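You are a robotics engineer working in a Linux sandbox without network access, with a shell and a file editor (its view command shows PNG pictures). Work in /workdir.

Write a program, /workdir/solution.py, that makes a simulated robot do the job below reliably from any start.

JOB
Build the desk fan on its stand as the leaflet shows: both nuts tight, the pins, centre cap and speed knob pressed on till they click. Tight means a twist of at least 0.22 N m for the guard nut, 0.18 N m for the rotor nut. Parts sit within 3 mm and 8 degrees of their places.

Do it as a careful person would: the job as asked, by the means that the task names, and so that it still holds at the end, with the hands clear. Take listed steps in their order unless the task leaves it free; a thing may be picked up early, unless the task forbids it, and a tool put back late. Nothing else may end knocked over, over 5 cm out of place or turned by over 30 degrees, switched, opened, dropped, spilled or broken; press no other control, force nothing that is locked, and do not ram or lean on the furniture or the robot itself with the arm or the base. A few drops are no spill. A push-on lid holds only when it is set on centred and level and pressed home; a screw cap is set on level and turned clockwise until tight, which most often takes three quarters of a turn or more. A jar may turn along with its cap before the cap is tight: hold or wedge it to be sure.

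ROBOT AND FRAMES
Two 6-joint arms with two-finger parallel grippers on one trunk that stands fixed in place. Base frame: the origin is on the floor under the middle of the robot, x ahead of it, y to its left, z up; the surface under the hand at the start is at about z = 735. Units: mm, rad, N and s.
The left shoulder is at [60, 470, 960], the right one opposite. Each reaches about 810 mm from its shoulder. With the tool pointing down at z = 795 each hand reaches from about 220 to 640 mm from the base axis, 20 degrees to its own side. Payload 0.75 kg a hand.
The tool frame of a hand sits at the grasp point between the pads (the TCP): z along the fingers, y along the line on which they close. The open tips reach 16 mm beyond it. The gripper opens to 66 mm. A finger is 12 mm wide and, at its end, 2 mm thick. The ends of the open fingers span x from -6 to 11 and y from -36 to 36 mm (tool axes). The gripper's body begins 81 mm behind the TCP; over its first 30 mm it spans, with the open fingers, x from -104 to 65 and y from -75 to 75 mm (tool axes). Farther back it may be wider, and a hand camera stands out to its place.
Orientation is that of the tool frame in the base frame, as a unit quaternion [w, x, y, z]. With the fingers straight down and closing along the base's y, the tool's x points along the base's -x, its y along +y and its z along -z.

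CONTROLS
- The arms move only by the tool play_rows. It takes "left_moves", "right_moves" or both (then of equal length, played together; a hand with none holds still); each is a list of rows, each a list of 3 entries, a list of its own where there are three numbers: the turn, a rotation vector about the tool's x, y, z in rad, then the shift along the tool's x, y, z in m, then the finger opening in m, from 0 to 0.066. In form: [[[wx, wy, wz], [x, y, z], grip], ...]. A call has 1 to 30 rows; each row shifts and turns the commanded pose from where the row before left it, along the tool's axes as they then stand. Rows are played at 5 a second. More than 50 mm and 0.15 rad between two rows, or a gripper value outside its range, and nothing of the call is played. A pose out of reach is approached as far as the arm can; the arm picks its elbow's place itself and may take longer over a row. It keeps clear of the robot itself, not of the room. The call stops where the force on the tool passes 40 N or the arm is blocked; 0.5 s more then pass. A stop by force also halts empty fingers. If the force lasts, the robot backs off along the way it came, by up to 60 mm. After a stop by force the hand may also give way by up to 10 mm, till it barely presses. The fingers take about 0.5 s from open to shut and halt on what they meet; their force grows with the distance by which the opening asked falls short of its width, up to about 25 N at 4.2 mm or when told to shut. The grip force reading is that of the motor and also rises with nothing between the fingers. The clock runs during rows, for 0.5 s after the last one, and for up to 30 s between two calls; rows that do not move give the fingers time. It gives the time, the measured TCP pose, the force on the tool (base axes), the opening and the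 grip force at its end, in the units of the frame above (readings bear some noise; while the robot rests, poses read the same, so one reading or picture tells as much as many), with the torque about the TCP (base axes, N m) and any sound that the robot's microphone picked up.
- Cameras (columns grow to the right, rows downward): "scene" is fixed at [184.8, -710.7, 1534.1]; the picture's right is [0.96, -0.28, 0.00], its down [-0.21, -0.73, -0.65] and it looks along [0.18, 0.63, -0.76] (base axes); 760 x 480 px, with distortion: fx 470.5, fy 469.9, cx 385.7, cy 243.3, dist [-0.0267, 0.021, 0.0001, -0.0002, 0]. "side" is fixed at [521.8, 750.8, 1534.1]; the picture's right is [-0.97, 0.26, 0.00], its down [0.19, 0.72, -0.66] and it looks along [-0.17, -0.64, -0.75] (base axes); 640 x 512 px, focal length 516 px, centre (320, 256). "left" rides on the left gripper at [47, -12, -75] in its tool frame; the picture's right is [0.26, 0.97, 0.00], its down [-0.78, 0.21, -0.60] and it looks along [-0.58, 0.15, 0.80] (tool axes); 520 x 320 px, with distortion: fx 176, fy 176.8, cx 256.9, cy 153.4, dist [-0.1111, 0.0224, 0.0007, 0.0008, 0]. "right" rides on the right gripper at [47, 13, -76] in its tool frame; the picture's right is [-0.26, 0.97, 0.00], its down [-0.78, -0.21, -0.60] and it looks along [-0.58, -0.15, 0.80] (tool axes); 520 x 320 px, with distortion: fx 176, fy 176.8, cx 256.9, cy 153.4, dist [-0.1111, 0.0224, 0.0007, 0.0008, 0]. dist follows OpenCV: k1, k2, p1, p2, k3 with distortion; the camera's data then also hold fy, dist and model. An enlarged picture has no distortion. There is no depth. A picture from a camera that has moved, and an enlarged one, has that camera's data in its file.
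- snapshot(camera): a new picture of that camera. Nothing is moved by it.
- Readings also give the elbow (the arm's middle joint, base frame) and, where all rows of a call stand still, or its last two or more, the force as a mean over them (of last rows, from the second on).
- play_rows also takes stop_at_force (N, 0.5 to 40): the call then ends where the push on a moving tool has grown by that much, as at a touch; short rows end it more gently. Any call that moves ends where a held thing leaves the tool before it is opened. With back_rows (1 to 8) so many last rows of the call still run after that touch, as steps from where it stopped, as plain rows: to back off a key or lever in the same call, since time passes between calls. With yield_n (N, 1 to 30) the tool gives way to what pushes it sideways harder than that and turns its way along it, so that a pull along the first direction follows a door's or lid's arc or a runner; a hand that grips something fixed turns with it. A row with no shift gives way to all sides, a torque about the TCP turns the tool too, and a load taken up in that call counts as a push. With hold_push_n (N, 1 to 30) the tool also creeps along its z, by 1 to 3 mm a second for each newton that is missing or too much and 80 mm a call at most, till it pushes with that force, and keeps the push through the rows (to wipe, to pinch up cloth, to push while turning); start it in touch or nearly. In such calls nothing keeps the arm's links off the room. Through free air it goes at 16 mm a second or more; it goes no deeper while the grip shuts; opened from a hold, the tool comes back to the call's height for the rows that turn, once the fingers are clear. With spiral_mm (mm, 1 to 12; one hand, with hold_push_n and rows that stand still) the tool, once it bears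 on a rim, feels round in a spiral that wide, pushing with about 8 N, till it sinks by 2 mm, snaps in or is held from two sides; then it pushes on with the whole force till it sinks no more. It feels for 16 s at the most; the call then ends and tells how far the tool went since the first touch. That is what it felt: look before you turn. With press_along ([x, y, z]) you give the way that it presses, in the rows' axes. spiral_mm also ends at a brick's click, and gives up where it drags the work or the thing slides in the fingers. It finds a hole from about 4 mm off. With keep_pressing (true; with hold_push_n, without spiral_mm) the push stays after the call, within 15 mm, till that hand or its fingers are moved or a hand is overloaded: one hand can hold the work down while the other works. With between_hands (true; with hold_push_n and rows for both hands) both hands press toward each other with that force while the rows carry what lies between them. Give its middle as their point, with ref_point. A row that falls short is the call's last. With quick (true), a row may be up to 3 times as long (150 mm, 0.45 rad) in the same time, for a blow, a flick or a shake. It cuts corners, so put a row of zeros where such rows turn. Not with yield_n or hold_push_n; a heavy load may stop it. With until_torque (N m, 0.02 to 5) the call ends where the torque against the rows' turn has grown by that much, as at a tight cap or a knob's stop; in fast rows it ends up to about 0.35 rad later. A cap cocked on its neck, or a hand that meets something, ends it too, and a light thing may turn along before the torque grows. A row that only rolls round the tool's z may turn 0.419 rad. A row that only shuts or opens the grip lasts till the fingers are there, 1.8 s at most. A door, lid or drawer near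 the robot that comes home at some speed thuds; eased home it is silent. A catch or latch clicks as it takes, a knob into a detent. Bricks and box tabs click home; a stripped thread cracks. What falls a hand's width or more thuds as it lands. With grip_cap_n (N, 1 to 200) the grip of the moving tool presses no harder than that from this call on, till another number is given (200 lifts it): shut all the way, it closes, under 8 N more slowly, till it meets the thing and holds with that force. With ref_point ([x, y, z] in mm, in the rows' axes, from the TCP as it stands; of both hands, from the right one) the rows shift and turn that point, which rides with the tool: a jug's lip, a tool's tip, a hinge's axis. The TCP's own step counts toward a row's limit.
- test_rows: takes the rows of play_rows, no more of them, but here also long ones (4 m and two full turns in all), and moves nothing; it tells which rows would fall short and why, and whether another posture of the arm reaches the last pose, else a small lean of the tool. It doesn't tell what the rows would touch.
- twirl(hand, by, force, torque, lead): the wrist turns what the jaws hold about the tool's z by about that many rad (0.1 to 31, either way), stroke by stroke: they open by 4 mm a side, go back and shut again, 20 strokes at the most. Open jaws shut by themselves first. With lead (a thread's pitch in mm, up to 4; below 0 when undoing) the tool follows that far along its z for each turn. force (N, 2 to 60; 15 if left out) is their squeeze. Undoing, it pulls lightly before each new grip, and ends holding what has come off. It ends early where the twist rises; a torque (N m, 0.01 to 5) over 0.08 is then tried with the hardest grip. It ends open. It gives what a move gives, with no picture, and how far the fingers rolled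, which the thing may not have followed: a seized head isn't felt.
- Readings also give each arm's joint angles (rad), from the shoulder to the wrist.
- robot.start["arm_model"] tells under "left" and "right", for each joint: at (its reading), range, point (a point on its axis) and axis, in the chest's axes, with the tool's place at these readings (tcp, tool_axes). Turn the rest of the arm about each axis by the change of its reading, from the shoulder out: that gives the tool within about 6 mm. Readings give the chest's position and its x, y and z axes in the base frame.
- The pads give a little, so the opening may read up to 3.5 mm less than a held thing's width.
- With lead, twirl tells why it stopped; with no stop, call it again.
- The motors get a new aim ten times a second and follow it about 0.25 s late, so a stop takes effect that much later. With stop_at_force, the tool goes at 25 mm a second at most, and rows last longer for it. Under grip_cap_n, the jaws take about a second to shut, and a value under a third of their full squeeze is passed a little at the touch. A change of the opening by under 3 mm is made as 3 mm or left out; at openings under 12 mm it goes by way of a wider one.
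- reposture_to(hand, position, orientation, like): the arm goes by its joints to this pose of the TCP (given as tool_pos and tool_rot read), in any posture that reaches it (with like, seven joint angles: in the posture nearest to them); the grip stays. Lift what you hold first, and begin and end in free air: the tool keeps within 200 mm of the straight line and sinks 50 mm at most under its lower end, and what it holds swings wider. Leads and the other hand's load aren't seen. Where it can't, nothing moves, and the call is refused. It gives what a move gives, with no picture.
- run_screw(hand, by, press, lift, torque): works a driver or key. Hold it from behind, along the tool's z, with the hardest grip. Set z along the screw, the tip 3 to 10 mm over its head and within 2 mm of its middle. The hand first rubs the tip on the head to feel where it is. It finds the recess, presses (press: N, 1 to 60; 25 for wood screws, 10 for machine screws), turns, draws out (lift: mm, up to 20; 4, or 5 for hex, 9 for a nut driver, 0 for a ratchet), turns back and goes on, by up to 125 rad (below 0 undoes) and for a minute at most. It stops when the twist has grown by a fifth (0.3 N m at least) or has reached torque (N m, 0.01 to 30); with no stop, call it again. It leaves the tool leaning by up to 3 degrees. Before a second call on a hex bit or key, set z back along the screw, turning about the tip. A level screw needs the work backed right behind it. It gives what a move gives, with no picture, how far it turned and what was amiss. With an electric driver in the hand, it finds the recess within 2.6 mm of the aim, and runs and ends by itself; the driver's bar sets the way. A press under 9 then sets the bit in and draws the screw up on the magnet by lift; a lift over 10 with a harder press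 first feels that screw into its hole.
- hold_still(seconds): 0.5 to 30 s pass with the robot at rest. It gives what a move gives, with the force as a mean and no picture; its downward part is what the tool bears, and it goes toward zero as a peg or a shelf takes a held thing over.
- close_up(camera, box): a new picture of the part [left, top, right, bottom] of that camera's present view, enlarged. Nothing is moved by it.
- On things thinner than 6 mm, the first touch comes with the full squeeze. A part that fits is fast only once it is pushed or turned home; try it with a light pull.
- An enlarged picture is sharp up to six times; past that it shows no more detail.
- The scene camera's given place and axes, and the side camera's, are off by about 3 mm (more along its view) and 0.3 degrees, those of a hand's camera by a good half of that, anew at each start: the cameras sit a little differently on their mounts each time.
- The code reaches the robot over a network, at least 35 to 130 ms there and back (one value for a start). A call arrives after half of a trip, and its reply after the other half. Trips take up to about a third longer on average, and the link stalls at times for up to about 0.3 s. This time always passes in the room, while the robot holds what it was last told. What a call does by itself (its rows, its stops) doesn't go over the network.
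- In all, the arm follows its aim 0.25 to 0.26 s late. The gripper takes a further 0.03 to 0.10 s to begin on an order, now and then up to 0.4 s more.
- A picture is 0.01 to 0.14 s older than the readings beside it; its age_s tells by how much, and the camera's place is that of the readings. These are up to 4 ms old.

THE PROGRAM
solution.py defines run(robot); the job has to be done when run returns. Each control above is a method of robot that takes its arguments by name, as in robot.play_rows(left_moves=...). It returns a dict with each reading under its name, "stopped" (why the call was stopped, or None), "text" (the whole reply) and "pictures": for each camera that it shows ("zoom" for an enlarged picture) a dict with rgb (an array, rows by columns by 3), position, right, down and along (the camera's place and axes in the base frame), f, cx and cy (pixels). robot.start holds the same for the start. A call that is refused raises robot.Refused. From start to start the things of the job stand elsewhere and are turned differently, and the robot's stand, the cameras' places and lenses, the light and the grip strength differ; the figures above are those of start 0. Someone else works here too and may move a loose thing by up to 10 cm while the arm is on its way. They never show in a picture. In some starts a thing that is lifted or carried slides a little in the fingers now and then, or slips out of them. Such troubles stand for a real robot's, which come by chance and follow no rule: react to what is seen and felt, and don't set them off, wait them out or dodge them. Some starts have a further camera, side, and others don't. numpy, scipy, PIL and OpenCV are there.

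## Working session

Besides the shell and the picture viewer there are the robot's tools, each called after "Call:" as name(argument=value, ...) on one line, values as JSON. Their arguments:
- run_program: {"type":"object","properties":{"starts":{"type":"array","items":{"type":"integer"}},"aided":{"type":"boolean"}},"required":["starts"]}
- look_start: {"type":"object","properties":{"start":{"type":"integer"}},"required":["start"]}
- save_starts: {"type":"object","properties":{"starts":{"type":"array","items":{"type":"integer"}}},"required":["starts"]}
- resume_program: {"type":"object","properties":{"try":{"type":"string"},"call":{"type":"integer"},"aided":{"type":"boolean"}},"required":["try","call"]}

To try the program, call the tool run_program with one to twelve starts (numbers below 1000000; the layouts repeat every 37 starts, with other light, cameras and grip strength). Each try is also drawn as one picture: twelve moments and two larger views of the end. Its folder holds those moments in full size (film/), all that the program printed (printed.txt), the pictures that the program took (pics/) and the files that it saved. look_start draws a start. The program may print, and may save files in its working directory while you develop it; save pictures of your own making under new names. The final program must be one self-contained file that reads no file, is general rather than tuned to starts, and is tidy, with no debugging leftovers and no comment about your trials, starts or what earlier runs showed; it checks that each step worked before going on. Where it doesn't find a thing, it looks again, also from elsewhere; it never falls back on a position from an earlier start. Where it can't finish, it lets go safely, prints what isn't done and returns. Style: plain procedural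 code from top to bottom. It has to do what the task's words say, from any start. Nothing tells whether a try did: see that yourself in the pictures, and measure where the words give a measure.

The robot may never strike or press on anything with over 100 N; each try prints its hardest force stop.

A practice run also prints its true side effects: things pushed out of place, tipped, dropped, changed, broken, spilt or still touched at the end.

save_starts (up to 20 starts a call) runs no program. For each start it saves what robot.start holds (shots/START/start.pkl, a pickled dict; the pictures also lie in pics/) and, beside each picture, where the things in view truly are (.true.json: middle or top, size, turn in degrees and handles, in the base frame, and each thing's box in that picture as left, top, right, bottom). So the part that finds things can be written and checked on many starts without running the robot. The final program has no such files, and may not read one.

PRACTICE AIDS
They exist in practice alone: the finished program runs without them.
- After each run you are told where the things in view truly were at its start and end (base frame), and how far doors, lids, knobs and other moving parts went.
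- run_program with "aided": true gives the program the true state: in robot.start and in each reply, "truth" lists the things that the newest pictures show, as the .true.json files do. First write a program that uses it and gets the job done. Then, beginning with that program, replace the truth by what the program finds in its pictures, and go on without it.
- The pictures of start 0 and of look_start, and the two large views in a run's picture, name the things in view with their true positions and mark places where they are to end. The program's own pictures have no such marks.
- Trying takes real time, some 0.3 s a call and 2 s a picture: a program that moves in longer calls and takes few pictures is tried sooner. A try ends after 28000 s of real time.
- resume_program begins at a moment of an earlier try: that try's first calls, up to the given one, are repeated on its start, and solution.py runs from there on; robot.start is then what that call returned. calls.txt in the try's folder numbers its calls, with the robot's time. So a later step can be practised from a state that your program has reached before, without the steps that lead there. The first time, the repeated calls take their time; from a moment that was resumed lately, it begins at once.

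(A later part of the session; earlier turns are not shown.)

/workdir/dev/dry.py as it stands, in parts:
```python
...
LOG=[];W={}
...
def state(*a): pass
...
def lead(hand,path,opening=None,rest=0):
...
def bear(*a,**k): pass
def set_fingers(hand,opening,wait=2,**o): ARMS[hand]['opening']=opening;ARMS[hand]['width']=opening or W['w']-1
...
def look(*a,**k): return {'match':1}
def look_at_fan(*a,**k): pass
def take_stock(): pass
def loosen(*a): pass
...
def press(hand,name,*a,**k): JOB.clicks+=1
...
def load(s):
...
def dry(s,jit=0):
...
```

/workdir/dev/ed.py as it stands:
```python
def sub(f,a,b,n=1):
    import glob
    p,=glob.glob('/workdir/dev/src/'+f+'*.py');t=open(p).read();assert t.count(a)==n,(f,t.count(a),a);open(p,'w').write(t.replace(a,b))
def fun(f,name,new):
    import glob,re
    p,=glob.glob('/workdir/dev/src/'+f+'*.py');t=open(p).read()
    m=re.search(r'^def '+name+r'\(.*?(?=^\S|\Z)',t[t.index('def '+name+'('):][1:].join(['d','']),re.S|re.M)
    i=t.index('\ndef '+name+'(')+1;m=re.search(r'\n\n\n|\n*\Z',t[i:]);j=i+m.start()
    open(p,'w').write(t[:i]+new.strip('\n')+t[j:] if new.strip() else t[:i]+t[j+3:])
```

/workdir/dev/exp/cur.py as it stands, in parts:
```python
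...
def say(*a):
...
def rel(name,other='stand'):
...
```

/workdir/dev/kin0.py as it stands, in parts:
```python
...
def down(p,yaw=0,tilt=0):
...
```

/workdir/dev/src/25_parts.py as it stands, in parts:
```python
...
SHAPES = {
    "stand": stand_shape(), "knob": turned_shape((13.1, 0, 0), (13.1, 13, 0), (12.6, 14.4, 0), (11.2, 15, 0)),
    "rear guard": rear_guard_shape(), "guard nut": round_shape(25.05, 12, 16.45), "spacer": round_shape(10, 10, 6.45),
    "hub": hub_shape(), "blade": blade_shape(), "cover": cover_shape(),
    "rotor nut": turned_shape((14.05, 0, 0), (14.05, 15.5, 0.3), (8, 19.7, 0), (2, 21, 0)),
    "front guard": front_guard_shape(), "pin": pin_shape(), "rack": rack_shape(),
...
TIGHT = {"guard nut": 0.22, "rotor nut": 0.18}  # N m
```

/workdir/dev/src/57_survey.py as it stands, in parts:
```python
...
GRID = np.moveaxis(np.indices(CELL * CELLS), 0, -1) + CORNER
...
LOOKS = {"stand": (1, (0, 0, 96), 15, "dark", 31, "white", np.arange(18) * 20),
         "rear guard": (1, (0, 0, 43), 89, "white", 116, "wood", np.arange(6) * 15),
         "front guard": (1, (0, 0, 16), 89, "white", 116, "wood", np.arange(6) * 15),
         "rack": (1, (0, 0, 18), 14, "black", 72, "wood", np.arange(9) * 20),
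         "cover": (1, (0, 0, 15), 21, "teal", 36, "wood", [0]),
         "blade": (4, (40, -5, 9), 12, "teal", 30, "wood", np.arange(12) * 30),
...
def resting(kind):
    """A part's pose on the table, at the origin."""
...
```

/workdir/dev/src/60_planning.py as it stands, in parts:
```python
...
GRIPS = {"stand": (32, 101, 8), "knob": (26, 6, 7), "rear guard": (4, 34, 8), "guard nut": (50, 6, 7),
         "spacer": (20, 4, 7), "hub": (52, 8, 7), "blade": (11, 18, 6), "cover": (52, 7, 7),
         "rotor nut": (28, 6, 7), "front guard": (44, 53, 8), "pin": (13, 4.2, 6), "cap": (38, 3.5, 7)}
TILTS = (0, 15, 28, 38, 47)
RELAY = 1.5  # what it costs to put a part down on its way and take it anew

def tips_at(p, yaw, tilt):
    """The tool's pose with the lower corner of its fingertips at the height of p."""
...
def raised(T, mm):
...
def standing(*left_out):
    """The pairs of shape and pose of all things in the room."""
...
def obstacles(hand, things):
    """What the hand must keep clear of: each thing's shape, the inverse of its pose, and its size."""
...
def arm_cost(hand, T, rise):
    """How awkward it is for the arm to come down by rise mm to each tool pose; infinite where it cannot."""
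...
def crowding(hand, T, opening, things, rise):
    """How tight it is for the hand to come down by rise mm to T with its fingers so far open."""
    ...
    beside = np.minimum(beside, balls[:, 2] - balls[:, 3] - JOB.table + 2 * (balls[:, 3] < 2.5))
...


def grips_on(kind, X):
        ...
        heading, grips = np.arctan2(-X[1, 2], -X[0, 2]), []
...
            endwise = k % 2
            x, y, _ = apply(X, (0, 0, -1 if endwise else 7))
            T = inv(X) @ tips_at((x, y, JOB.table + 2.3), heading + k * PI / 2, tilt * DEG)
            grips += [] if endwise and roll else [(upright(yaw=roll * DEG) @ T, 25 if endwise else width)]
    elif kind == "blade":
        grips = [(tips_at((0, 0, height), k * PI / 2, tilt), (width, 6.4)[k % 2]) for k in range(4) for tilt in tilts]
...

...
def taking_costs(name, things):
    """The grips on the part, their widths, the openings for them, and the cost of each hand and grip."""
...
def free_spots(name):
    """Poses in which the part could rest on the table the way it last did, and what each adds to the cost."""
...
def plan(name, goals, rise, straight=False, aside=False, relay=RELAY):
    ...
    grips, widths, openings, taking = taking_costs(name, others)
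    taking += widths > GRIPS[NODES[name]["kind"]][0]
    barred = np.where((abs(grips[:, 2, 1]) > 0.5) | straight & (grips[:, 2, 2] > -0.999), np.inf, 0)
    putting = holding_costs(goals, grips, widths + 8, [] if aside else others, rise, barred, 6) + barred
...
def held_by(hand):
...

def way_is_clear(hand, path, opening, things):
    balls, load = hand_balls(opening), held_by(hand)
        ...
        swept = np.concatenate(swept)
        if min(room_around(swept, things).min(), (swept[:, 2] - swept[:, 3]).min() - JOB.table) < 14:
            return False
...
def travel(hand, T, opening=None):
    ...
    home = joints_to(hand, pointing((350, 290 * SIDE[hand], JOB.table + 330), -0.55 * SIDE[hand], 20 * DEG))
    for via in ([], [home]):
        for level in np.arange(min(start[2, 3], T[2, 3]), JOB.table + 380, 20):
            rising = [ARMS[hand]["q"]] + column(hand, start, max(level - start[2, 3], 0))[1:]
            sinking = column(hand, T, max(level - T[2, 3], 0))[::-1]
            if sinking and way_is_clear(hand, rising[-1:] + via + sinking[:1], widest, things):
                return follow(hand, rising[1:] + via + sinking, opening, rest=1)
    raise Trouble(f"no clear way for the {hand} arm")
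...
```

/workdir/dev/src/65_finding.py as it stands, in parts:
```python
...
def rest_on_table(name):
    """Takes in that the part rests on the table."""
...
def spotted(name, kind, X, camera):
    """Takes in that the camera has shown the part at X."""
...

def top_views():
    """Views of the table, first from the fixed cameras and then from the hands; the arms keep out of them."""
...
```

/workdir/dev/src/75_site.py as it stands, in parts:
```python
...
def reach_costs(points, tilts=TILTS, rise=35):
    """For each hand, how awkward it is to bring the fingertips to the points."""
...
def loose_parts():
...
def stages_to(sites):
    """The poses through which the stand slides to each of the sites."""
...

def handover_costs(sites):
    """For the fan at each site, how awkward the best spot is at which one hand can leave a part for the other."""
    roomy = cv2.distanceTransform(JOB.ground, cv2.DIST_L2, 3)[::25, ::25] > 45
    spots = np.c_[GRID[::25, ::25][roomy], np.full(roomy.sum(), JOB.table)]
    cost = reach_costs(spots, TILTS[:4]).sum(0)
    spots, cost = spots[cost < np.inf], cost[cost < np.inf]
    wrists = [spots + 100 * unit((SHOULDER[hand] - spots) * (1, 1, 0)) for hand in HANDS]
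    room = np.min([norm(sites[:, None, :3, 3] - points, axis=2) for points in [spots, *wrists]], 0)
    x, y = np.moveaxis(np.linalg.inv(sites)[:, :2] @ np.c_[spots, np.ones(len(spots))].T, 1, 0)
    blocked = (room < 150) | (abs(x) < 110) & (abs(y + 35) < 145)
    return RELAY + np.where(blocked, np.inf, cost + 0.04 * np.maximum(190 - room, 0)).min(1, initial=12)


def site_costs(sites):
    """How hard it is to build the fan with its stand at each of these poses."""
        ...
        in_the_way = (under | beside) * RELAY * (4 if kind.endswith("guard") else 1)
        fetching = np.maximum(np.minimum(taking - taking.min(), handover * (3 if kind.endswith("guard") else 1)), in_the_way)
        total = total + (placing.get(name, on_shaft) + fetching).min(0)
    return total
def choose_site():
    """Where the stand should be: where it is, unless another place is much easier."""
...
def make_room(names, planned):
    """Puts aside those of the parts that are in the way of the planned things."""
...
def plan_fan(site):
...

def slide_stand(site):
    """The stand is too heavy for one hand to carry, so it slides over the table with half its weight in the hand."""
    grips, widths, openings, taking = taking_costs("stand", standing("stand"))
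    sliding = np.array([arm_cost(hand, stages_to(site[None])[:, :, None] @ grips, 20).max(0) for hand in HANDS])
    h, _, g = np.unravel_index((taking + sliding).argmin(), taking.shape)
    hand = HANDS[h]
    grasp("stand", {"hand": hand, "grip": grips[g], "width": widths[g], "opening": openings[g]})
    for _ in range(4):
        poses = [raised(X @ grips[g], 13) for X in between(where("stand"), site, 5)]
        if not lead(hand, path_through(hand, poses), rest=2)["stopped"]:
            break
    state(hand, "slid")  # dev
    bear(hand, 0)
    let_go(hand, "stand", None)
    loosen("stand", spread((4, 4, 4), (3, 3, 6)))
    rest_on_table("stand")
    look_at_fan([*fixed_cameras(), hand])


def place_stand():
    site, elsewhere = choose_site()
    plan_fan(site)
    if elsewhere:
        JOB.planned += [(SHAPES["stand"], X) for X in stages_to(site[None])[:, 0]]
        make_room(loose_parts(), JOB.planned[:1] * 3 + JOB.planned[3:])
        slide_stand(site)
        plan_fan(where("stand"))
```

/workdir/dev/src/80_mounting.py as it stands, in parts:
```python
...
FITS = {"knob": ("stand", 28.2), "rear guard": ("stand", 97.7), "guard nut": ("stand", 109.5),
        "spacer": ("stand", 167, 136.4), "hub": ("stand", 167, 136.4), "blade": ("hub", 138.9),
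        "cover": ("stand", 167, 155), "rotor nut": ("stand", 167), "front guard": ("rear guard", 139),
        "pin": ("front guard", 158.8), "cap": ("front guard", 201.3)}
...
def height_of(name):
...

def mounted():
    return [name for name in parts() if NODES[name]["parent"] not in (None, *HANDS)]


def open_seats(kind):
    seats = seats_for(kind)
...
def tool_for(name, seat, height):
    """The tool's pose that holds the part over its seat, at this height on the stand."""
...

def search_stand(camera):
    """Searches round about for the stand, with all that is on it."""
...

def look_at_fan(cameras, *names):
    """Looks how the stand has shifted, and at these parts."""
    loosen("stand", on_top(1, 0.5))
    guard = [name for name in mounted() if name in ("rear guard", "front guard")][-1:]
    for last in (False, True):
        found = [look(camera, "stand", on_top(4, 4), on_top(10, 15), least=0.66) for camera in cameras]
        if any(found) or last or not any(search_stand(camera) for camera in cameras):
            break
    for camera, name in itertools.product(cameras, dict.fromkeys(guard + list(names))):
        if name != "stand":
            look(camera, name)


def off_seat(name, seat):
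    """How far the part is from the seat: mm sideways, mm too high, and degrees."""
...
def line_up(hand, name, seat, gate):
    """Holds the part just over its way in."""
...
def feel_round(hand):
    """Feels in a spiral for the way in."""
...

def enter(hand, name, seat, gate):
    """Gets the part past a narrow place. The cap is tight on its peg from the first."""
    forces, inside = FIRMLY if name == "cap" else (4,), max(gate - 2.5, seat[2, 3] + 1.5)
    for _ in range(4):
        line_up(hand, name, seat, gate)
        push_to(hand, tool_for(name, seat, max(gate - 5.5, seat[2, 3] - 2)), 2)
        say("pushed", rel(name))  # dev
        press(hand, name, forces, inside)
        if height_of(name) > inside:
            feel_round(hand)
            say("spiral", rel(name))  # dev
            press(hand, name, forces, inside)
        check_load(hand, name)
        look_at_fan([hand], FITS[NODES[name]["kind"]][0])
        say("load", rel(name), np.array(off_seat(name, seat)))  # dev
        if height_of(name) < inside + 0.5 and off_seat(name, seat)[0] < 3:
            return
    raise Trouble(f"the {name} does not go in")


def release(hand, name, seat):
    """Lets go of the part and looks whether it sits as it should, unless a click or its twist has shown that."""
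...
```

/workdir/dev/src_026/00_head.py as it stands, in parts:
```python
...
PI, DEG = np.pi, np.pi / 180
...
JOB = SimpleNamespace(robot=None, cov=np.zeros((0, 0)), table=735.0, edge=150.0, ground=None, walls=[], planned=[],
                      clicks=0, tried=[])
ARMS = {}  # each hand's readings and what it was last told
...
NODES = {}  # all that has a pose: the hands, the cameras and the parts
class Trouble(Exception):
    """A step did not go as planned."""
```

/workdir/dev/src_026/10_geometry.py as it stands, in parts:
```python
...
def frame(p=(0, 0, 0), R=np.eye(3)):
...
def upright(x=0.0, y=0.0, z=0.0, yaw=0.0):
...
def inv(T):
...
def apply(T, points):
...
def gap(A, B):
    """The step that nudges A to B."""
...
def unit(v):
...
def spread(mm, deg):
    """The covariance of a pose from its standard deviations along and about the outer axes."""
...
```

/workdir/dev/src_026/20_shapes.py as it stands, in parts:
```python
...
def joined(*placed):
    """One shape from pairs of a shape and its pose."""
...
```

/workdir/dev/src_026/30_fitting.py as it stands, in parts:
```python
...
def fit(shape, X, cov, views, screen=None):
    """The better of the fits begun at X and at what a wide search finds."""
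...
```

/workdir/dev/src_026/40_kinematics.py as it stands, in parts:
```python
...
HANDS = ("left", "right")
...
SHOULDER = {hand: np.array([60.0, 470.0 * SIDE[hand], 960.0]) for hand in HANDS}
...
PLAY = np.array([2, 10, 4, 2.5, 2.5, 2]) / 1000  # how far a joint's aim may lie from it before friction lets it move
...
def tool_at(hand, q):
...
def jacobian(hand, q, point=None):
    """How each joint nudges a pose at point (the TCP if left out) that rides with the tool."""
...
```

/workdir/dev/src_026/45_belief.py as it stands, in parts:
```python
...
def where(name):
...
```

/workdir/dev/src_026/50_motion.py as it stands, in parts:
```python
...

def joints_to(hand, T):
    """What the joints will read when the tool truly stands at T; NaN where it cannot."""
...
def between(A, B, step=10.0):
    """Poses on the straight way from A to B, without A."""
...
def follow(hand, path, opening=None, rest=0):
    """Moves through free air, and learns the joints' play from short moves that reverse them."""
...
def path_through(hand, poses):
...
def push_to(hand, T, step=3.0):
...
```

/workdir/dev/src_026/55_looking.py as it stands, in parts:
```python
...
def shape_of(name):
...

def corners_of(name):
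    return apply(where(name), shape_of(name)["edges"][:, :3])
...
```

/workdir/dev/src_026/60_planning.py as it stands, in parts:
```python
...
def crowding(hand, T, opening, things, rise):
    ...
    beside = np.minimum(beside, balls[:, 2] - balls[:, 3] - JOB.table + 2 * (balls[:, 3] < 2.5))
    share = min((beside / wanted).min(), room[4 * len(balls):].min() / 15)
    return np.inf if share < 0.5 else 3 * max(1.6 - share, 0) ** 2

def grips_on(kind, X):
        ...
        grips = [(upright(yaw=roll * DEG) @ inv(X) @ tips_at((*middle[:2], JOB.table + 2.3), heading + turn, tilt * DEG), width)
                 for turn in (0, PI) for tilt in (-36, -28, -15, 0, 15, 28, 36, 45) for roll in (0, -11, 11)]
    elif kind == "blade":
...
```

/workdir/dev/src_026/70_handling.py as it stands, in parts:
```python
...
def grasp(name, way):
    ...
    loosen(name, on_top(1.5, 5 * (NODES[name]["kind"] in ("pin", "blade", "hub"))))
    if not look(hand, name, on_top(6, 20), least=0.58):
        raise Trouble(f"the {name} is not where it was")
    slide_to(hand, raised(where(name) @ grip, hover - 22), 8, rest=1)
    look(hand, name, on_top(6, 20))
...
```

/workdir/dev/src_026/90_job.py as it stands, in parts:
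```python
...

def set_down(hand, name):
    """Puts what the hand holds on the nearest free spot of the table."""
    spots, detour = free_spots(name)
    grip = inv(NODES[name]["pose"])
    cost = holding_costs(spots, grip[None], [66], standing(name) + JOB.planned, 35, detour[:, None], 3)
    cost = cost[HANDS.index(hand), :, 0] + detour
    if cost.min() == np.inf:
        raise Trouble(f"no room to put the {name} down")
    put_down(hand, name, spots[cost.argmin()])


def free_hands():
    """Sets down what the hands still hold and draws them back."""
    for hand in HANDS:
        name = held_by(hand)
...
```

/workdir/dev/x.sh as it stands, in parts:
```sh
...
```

```bash
cd /workdir/dev && export OMP_NUM_THREADS=1 && python - <<'E'
from ed import *
sub('60','(-36, -28, -15, 0, 15, 28, 36, 45)','(-36, -28, -18, -9, 0, 9, 18, 28, 36, 45)')
sub('60','''    share = min((beside / wanted).min(), room[4 * len(balls):].min() / 15)
    return np.inf if share < 0.5 else 3 * max(1.6 - share, 0) ** 2''','''    share = np.r_[beside / wanted, room[4 * len(balls):] / 15]
    least = np.r_[np.where(wanted < 7, 0.2, 0.5), np.full(6, 0.5)]
    return np.inf if (share < least).any() else 3 * max(1.6 - share.min(), 0) ** 2''')
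E
cat > t3.py <<'E'
from dry import *
load(17);name='pin 3'
for n in ('pin 4',): NODES[n]['pose']=upright(600,-300,735)
for x,y in ((217,-330),(226,-330),(232,-330),(226,-350),(226,-312)):
    r=[]
    for yaw in range(0,360,15):
        NODES[name]['pose']=upright(x,y,0,yaw*DEG)@resting('pin')
        c=taking_costs(name,standing(name))[3].min();r.append('-' if c==np.inf else str(min(int(c),9)))
    print(x,y,''.join(r))
E
python t3.py; python - <<'E'
from dry import *
load(12)
import traceback
try: carry_out('pin 3')
except Trouble: print(traceback.format_exc()[-600:])
print(LOG[-3:]);h='right';print(where(h)[:3,3],held_by(h),where(h)[:3,2],ARMS[h]['q'])
E
```

```text
217 -330 123311112321012321111432
226 -330 335-5113431111133112--53
232 -330 35--5027-532124-3026---3
226 -350 335-7211331111133311--53
226 -312 333101133300111101124300
n <module>
  File "/workdir/dev/src/90_job.py", line 80, in carry_out
    (screw_on if name in TIGHT else put_on)(name)
    ~~~~~~~~~~~~~~~~~~~~~~~~~~~~~~~~~~~~~~~^^^^^^
  File "/workdir/dev/src/80_mounting.py", line 158, in put_on
    hand, seat = bring(name)
                 ~~~~~^^^^^^
  File "/workdir/dev/src/80_mounting.py", line 84, in bring
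    travel(hand, true_tool(hand, above[-1]))
    ~~~~~~^^^^^^^^^^^^^^^^^^^^^^^^^^^^^^^^^^
  File "/workdir/dev/src/60_planning.py", line 265, in travel
    raise Trouble(f"no clear way for the {hand} arm")
dry.Trouble: no clear way for the right arm

['PLAN pin 3 right cost 5.91 True [246.  11. 893.] tilt [45. 45.]', 'grip pin 3 12.0 [-0. -0. -0.]']
[ 636.38 -357.56  780.86] pin 3 [ 0.63 -0.32 -0.71] [ 0.37  0.82  1.47 -1.19  0.64  1.81]
```

```bash
cd /workdir/dev && export OMP_NUM_THREADS=1 && python - <<'E'
from ed import *
sub('60','''        for k, tilt, roll in itertools.product(range(4), (-36, -28, -18, -9, 0, 9, 18, 28, 36, 45), (0, -11, 11)):
            endwise = k % 2
            x, y, _ = apply(X, (0, 0, -1 if endwise else 7))
            T = inv(X) @ tips_at((x, y, JOB.table + 2.3), heading + k * PI / 2, tilt * DEG)
            grips += [] if endwise and roll else [(upright(yaw=roll * DEG) @ T, 25 if endwise else width)]
''','''        for (turn, roll, along, width), flip, tilt in itertools.product(LYING_GRIPS, (0, PI), LYING_TILTS):
            T = tips_at((*apply(X, (0, 0, along))[:2], JOB.table + 2.3), heading + turn * DEG + flip, tilt * DEG)
            grips.append((upright(yaw=roll * DEG) @ inv(X) @ T, width))
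''')
sub('60','''RELAY = 1.5 ''','''# on a lying pin: the fingers' turn from square across it, their roll about it, their place along it, and the width
LYING_GRIPS = ((0, 0, 7, 13), (0, -11, 7, 13), (0, 11, 7, 13), (90, 0, -1, 25), (-22, 0, 6, 16), (22, 0, 6, 16),
               (-70, 0, -1, 25), (70, 0, -1, 25))
LYING_TILTS = (-36, -28, -18, -9, 0, 9, 18, 28, 36, 45)
RELAY = 1.5 ''')
sub('60','''    taking += widths > GRIPS[NODES[name]["kind"]][0]
    barred = np.where((abs(grips[:, 2, 1]) > 0.5) | straight''','''    askew = np.arcsin(np.minimum(abs(grips[:, 2, 1]), 1))
    taking += askew + 5 * np.sin(2 * askew)
    barred = np.where((askew > 0.1) | straight''')
sub('60','def way_is_clear(hand, path, opening, things):','def way_is_clear(hand, path, opening, things, margin):')
sub('60','.min() - JOB.table) < 14:','.min() - JOB.table) < margin:')
sub('60','''    for via in ([], [home]):
''','''    for margin, via in itertools.product((14, 5), ([], [home])):
''')
sub('60','widest, things):\n','widest, things, margin):\n')
fun('75','handover_costs','''
def handover_costs(sites):
    """For the fan at each site, how awkward the best spot is at which one hand can leave a part for the other, with
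    the left or with the right one pointing straight down."""
    roomy = cv2.distanceTransform(JOB.ground, cv2.DIST_L2, 3)[::25, ::25] > 45
    spots = np.c_[GRID[::25, ::25][roomy], np.full(roomy.sum(), JOB.table)]
    cost = reach_costs(spots, (0,)) + reach_costs(spots, TILTS[:4])[::-1]
    spots, cost = spots[cost.min(0) < np.inf], cost[:, None, cost.min(0) < np.inf]
    wrists = [spots + 100 * unit((SHOULDER[hand] - spots) * (1, 1, 0)) for hand in HANDS]
    room = np.min([norm(sites[:, None, :3, 3] - points, axis=2) for points in [spots, *wrists]], 0)
    x, y = np.moveaxis(np.linalg.inv(sites)[:, :2] @ np.c_[spots, np.ones(len(spots))].T, 1, 0)
    blocked = (room < 130) | (abs(x) < 110) & (abs(y + 35) < 145)
    return RELAY + np.where(blocked, np.inf, cost + 0.04 * np.maximum(175 - room, 0)).min(2, initial=15)
''')
sub('75','''        fetching = np.maximum(np.minimum(taking - taking.min(), handover * (3 if kind.endswith("guard") else 1)), in_the_way)
''','''        passing = handover if kind in TIGHT else handover[::-1] * (3 if kind.endswith("guard") else 1)
        fetching = np.maximum(np.minimum(taking - taking.min(), passing), in_the_way)
''')
E
sed -i 's/^    r=\[\]/    r=[]/' t3.py; python t3.py; (time ./D) 2>&1 | tail -22
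```

```text
217 -330 111101111100001101111111
226 -330 305211111211111211111733
232 -330 336200116111111100005443
226 -350 333521111211111211111250
226 -312 001000110000010000111100
Still running in the background as job /tmp/bash_jobs.1000/9e37a1eaba3e (pid 8063).
```

```bash
J=/tmp/bash_jobs.1000/9e37a1eaba3e; cat $J/rc 2>/dev/null; cat $J/stdout | tail -24; cat /tmp/d0.txt /tmp/d1.txt | cut -c1-200
```

```text
0
226 -350 333521111211111211111250
226 -312 001000110000010000111100
0 e196  [311.   0.] -165  aside 2 grips 22 91s ok ['pin 3=8.2']
1 e253  [368. 140.] 165  aside 4 grips 26 63s ok ['blade 4=3.8']
2 e336  [431. 140.] 165  aside 2 grips 25 50s ok ['knobef=4.3', 'pin 1=3.8', 'pin 3=3.5', 'pin 4=4.8']
3 e243  [398.  60.] -90  aside 3 grips 25 61s ok ['blade 4=3.8', 'pin 2=4.0', 'pin 4=3.6']
4 e245  [400. 120.] -105  aside 4 grips 26 56s ok []
5 e250  [345.  20.] 180  aside 3 grips 27 97s ok ['blade 4=3.7', 'pin 1=4.3', 'pin 4=4.6']
6 e247  [402.  60.] 180  aside 4 grips 27 83s ok ['blade 4=4.3', 'pin 1=4.1', 'pin 3=3.6', 'pin 4=4.3']
7 e246  [ 401. -100.] 15  aside 3 grips 25 81s ok ['pin 1=5.7', 'pin 3=4.1']
8 e296  [391. 120.] 75  aside 2 grips 24 52s ok ['pin 2=3.9', 'pin 4=3.9']
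9 e293  [408. 120.] 75  aside 4 grips 25 62s ok ['blade 2=4.4', 'pin 1=4.1', 'pin 4=3.8']
10 e245  [340.   0.] 105  aside 3 grips 23 91s ok ['pin 3=8.2', 'pin 4=4.2']
11 e195  [390.  80.] 165  aside 3 grips 26 79s ok ['pin 4=3.9']
12 e222  [317. -60.] 180  aside 4 grips 27 101s ok ['pin 3=5.9']
13 e243  [326.    94.36] 87  aside 2 grips 23 73s ok ['pin 1=3.5', 'pin 3=3.9']
14 e195  [290. -60.] 30  aside 3 grips 25 104s ok ['blade 4=3.6', 'pin 3=4.5']
15 e291  [406. 140.] -15  aside 5 grips 26 46s ok ['pin 4=3.5']
16 e195  [290.   0.] 15  aside 4 grips 26 95s ok []
17 e218  [333. 180.] 60  aside 2 grips 24 66s ok ['knobef=4.4', 'spacer=4.0']

real	12m14.951s
user	21m23.440s
sys	1m8.266s
0 e196  [311.   0.] -165  aside 2 grips 22 91s ok ['pin 3=8.2']
2 e336  [431. 140.] 165  aside 2 grips 25 50s ok ['knobef=4.3', 'pin 1=3.8', 'pin 3=3.5', 'pin 4=4.8']
4 e245  [400. 120.] -105  aside 4 grips 26 56s ok []
6 e247  [402.  60.] 180  aside 4 grips 27 83s ok ['blade 4=4.3', 'pin 1=4.1', 'pin 3=3.6', 'pin 4=4.3']
8 e296  [391. 120.] 75  aside 2 grips 24 52s ok ['pin 2=3.9', 'pin 4=3.9']
10 e245  [340.   0.] 105  aside 3 grips 23 91s ok ['pin 3=8.2', 'pin 4=4.2']
12 e222  [317. -60.] 180  aside 4 grips 27 101s ok ['pin 3=5.9']
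14 e195  [290. -60.] 30  aside 3 grips 25 104s ok ['blade 4=3.6', 'pin 3=4.5']
16 e195  [290.   0.] 15  aside 4 grips 26 95s ok []
1 e253  [368. 140.] 165  aside 4 grips 26 63s ok ['blade 4=3.8']
3 e243  [398.  60.] -90  aside 3 grips 25 61s ok ['blade 4=3.8', 'pin 2=4.0', 'pin 4=3.6']
5 e250  [345.  20.] 180  aside 3 grips 27 97s ok ['blade 4=3.7', 'pin 1=4.3', 'pin 4=4.6']
7 e246  [ 401. -100.] 15  aside 3 grips 25 81s ok ['pin 1=5.7', 'pin 3=4.1']
9 e293  [408. 120.] 75  aside 4 grips 25 62s ok ['blade 2=4.4', 'pin 1=4.1', 'pin 4=3.8']
11 e195  [390.  80.] 165  aside 3 grips 26 79s ok ['pin 4=3.9']
13 e243  [326.    94.36] 87  aside 2 grips 23 73s ok ['pin 1=3.5', 'pin 3=3.9']
15 e291  [406. 140.] -15  aside 5 grips 26 46s ok ['pin 4=3.5']
17 e218  [333. 180.] 60  aside 2 grips 24 66s ok ['knobef=4.4', 'spacer=4.0']
```

```bash
cd /workdir/dev && export OMP_NUM_THREADS=1 && python - <<'E'
from ed import *
# F: local search, general
fun('80','search_stand','')
fun('80','mounted','')
sub('55','''def corners_of(name):''','''def mounted():
    return [name for name in parts() if NODES[name]["parent"] not in (None, *HANDS)]


def corners_of(name):''')
sub('65','''def top_views():''','''def search_near(camera, name, reach, least):
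    """Searches round about for a thing on the table, with all that is on it. Gives whether it was found."""
    X, (_, mark, *_, yaws), shape = where(name), LOOKS[NODES[name]["kind"]], shape_of(name)
    view = zoom(camera, corners_of(name), 3 * reach)
    if view is None:
        return False
    if name == "stand":
        shape = joined(*[(shape_of(other), inv(X) @ where(other)) for other in [name] + mounted()])
    middle, screen = frame(apply(X, mark)), joined(*robot_parts(camera))
    cov = spread((reach, reach, 1.5), (0.5, 0.5, np.ptp(yaws[:2]) / 2.5 + 0.1))
    best = max((fit(shape, middle @ upright(yaw=yaw * DEG) @ inv(middle) @ X, cov, [view], screen) for yaw in yaws),
               key=lambda found: found["match"] * min(found["count"], 100))
    say("SEARCH", name, camera, best["match"], best["count"], gap(X, best["pose"]))  # dev
    if best["match"] > least and best["count"] > 40:
        spotted(name, NODES[name]["kind"], best["pose"], camera)
        return True
    return False


def top_views():''')
fun('80','look_at_fan','''
def look_at_fan(cameras, *names):
    """Looks how the stand has shifted, and at these parts."""
    loosen("stand", on_top(1, 0.5))
    guard = [name for name in mounted() if name in ("rear guard", "front guard")][-1:]
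    for last in (False, True):
        found = [look(camera, "stand", on_top(4, 4), on_top(10, 15), least=0.66) for camera in cameras]
        if any(found) or last or not any(search_near(c, "stand", 45, 0.68) for c in cameras if c not in HANDS):
            break
    for camera, name in itertools.product(cameras, dict.fromkeys(guard + list(names))):
        if name != "stand":
            look(camera, name, *[] if any(found) else [on_top(2, 1.5)])
''')
sub('70','''    if not look(hand, name, on_top(6, 20), least=0.58):
        raise Trouble(f"the {name} is not where it was")
''','''    found = look(hand, name, on_top(6, 20), least=0.58)
    doubtful = NODES[name]["parent"] is None and (not found or NODES[name]["kind"] == "pin" and found["match"] < 0.88)
    if doubtful and search_near(hand, name, 8, found["match"] + 0.1 if found else 0.72) or not found:
        raise Trouble(f"the {name} is not where it was")
''')
fun('50','settle','''
def settle(hand, T, within=(0.7, 1.5, 0.8), point=(0, 0, 0)):
    """Corrects the tool until its point is at T within so many mm sideways, mm in height and degrees. Gives up where
    the tool does not follow."""
    arm, misses = ARMS[hand], [np.inf, np.inf]
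    weights = 1 / np.array([within[0]] * 2 + [within[1]] + [within[2] * DEG] * 3)
    for _ in range(6):
        miss = gap(where(hand) @ frame(point), T @ frame(point))
        if norm(miss[:3]) > 20:
            raise Trouble(f"the {hand} hand is far from where it should be")
        if norm(miss[:2]) < within[0] and abs(miss[2]) < within[1] and norm(miss[3:]) < within[2] * DEG:
            return True
        misses.append(norm(miss * weights))
        if miss[2] < -within[1] and misses[-1] > 0.85 * misses[-3]:
            break
        J = jacobian(hand, arm["q"], apply(tool_at(hand, arm["q"]), point)) * weights[:, None]
        steps, costs = np.zeros((len(JOINT_SETS), 6)), []
        for step, free in zip(steps, JOINT_SETS):
            step[free] = np.linalg.solve(J[:, free].T @ J[:, free] + np.eye(len(free)) / 0.03 ** 2,
                                         J[:, free].T @ (miss * weights))
            doubt = (0.2 * PLAY * abs(np.sign(step) - arm["side"]) + 0.0004) * (step != 0)
            costs.append(norm(miss * weights - J @ step) ** 2 + norm(J * doubt) ** 2)
        follow(hand, [arm["q"] + 0.8 * steps[np.argmin(costs)]])
    return False
''')
sub('50','''def joints_to(hand, T):''','''# the joints that a small correction may move together
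JOINT_SETS = ([0, 1, 2, 3, 4, 5], [0, 2, 3, 4, 5], [0, 1, 3, 4, 5], [0, 3, 4, 5], [0, 2, 5], [2, 4], [0, 5])


def joints_to(hand, T):''')
# G
fun('80','enter','''
def enter(hand, name, seat, gate):
    """Gets the part past a narrow place."""
    inside = max(gate - 2.5, seat[2, 3] + 1.5)
    for _ in range(4):
        line_up(hand, name, seat, gate)
        push_to(hand, tool_for(name, seat, max(gate - 5.5, seat[2, 3] - 2)), 2)
        say("pushed", rel(name))  # dev
        press(hand, name, (4,), inside)
        if height_of(name) > inside:
            feel_round(hand)
            say("spiral", rel(name))  # dev
            press(hand, name, (4,), inside)
        check_load(hand, name)
        look_at_fan([hand], FITS[NODES[name]["kind"]][0])
        aside, _, angle = off_seat(name, seat)
        say("load", rel(name), np.array(off_seat(name, seat)))  # dev
        if height_of(name) < inside + 0.5 and aside < 3 and angle < 9:
            return
    raise Trouble(f"the {name} does not go in")
''')
# H
fun('90','set_down','''
def set_down(hand, name):
    """Puts what the hand holds on the nearest free spot of the table, or just over it if the fingers stand out."""
    spots, detour = free_spots(name)
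    grip, things = inv(NODES[name]["pose"]), standing(name) + JOB.planned
    reach = arm_cost(hand, spots @ grip, 35)
    nearest = np.argsort(reach + detour)[:200]
    for lift in (0, 3, 6, 10, 16):
        for spot in raised(spots[nearest[reach[nearest] < np.inf]], lift):
            if arm_cost(hand, spot @ grip, 35) < np.inf and crowding(
                    hand, spot @ grip, min(ARMS[hand]["width"] + 12, 66), obstacles(hand, things), 35) < 6:
                return put_down(hand, name, spot)
    raise Trouble(f"no room to put the {name} down")
''')
# I
fun('75','slide_stand','''
def slide_stand(site):
    """The stand is too heavy for one hand to carry, so it slides over the table with half its weight in the hand."""
    grips, widths, openings, taking = taking_costs("stand", standing("stand"))
    sliding = np.array([arm_cost(hand, stages_to(site[None])[:, :, None] @ grips, 20).max(0) for hand in HANDS])
    if (taking + sliding).min() == np.inf:
        raise Trouble("no way to slide the stand")
    h, _, g = np.unravel_index((taking + sliding).argmin(), taking.shape)
    hand = HANDS[h]
    grasp("stand", {"hand": hand, "grip": grips[g], "width": widths[g], "opening": openings[g]})
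    for _ in range(4):
        poses = [raised(X @ grips[g], 13) for X in between(where("stand"), site, 5)]
        stopped = lead(hand, path_through(hand, poses), rest=2)["stopped"]
        if not stopped or ARMS[hand]["width"] < widths[g] - 7:
            break
    state(hand, "slid")  # dev
    bear(hand, 0)
    set_fingers(hand, openings[g], 3)
    let_go(hand, "stand", None, 0)
    loosen("stand", spread((4, 4, 4), (3, 3, 6)))
    rest_on_table("stand")
    look_at_fan([*fixed_cameras(), hand])
''')
fun('75','place_stand','''
def place_stand():
    site, elsewhere = choose_site()
    for _ in range(3 * elsewhere):
        plan_fan(site)
        JOB.planned += [(SHAPES["stand"], X) for X in stages_to(site[None])[:, 0]]
        make_room(loose_parts(), JOB.planned[:1] * 3 + JOB.planned[3:])
        slide_stand(site)
        say("SLID", gap(where("stand"), site))  # dev
        if norm(gap(where("stand"), site) * [1, 1, 0, 0, 0, 100]) < 14:
            break
    plan_fan(where("stand"))
''')
E
grep -n "def let_go" -A8 src/70_handling.py; grep -h "slid\|SITE" ../runs/026_start*/log.txt | cut -c1-170
```

```text
47:def let_go(hand, name, parent, by=10):
48-    """Opens the fingers by so much and draws the hand up from the part, which stays with parent."""
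49-    set_fingers(hand, min(ARMS[hand]["width"] + by, 66), 3)
50-    hang(name, parent)
51-    loosen(name, spread(1.2, 2))
52-    rebase(hand)
53-    draw_up(hand, max(corners_of(name)[:, 2].max() - apply(where(hand), TIP)[2], 0) + 22)
54-
55-
  40.5 c66 SITE [601.13   4.73] -94 -> [428.  80.] -90 cost [19.54   inf 19.14] [3.55]
 141.4 c133 slid tip [428.4  78.2 854.4] w 0.0 F [-0.7  1.4  2.5] pre [ -1.4   2.7 -10.8]
  40.5 c66 SITE [657.72  95.19] -88 -> [431. 160.] 165 cost [19.5  inf 19.5] [3.43]
 130.7 c120 slid tip [427.2 162.7 844.8] w 30.8 F [-3.4  1.5 -8. ] pre [ 2.5 -2.7  3.4]
  40.1 c66 SITE [585.39  11.92] -102 -> [398.  60.] -75 cost [18.1    inf 17.62] [2.15]
 115.7 c111 slid tip [400.6  66.2 837.8] w 30.8 F [ 6.5 -9.4 -8.5] pre [-3.5 -5.4 18.8]
  42.7 c65 SITE [465.64  24.2 ] 95 -> [320.   0.] 90 cost [16.66   inf 16.66] [0.39]
 154.3 c128 slid tip [319.1   3.5 836. ] w 30.9 F [ 10.1 -15.7 -13.4] pre [ 0.4 -4.  20.8]
  38.1 c66 SITE [497.65  79.26] -89 -> [345.  20.] 180 cost [15.98   inf 15.98] [0.43]
 157.5 c130 slid tip [342.4  27.  837.4] w 30.9 F [ -1.3   2.8 -10.3] pre [ 1.  -7.4 14.3]
  37.6 c64 SITE [512.84 -17.59] -176 -> [322.  60.] 180 cost [16.88   inf 16.88] [1.16]
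 152.3 c140 slid tip [327.8  53.1 837.7] w 30.8 F [ -3.  -14.8  -2.9] pre [-6.6  7.2  9.4]
```

```bash
cd /workdir/dev && export OMP_NUM_THREADS=1 && python - <<'E'
from ed import *
sub('75','raised(X @ grips[g], 13)','raised(X @ grips[g], 7)')
sub('75','so it slides over the table with half its weight in the hand.','so it slides over the table, pulled up a little.')
E
python dry.py "[4]" && ./x.sh exp/none.py && python -m pyflakes ../solution.py 2>/dev/null | head
```

```text
4 e245  [400. 120.] -105  aside 4 grips 26 53s ok []
2170 lines
```

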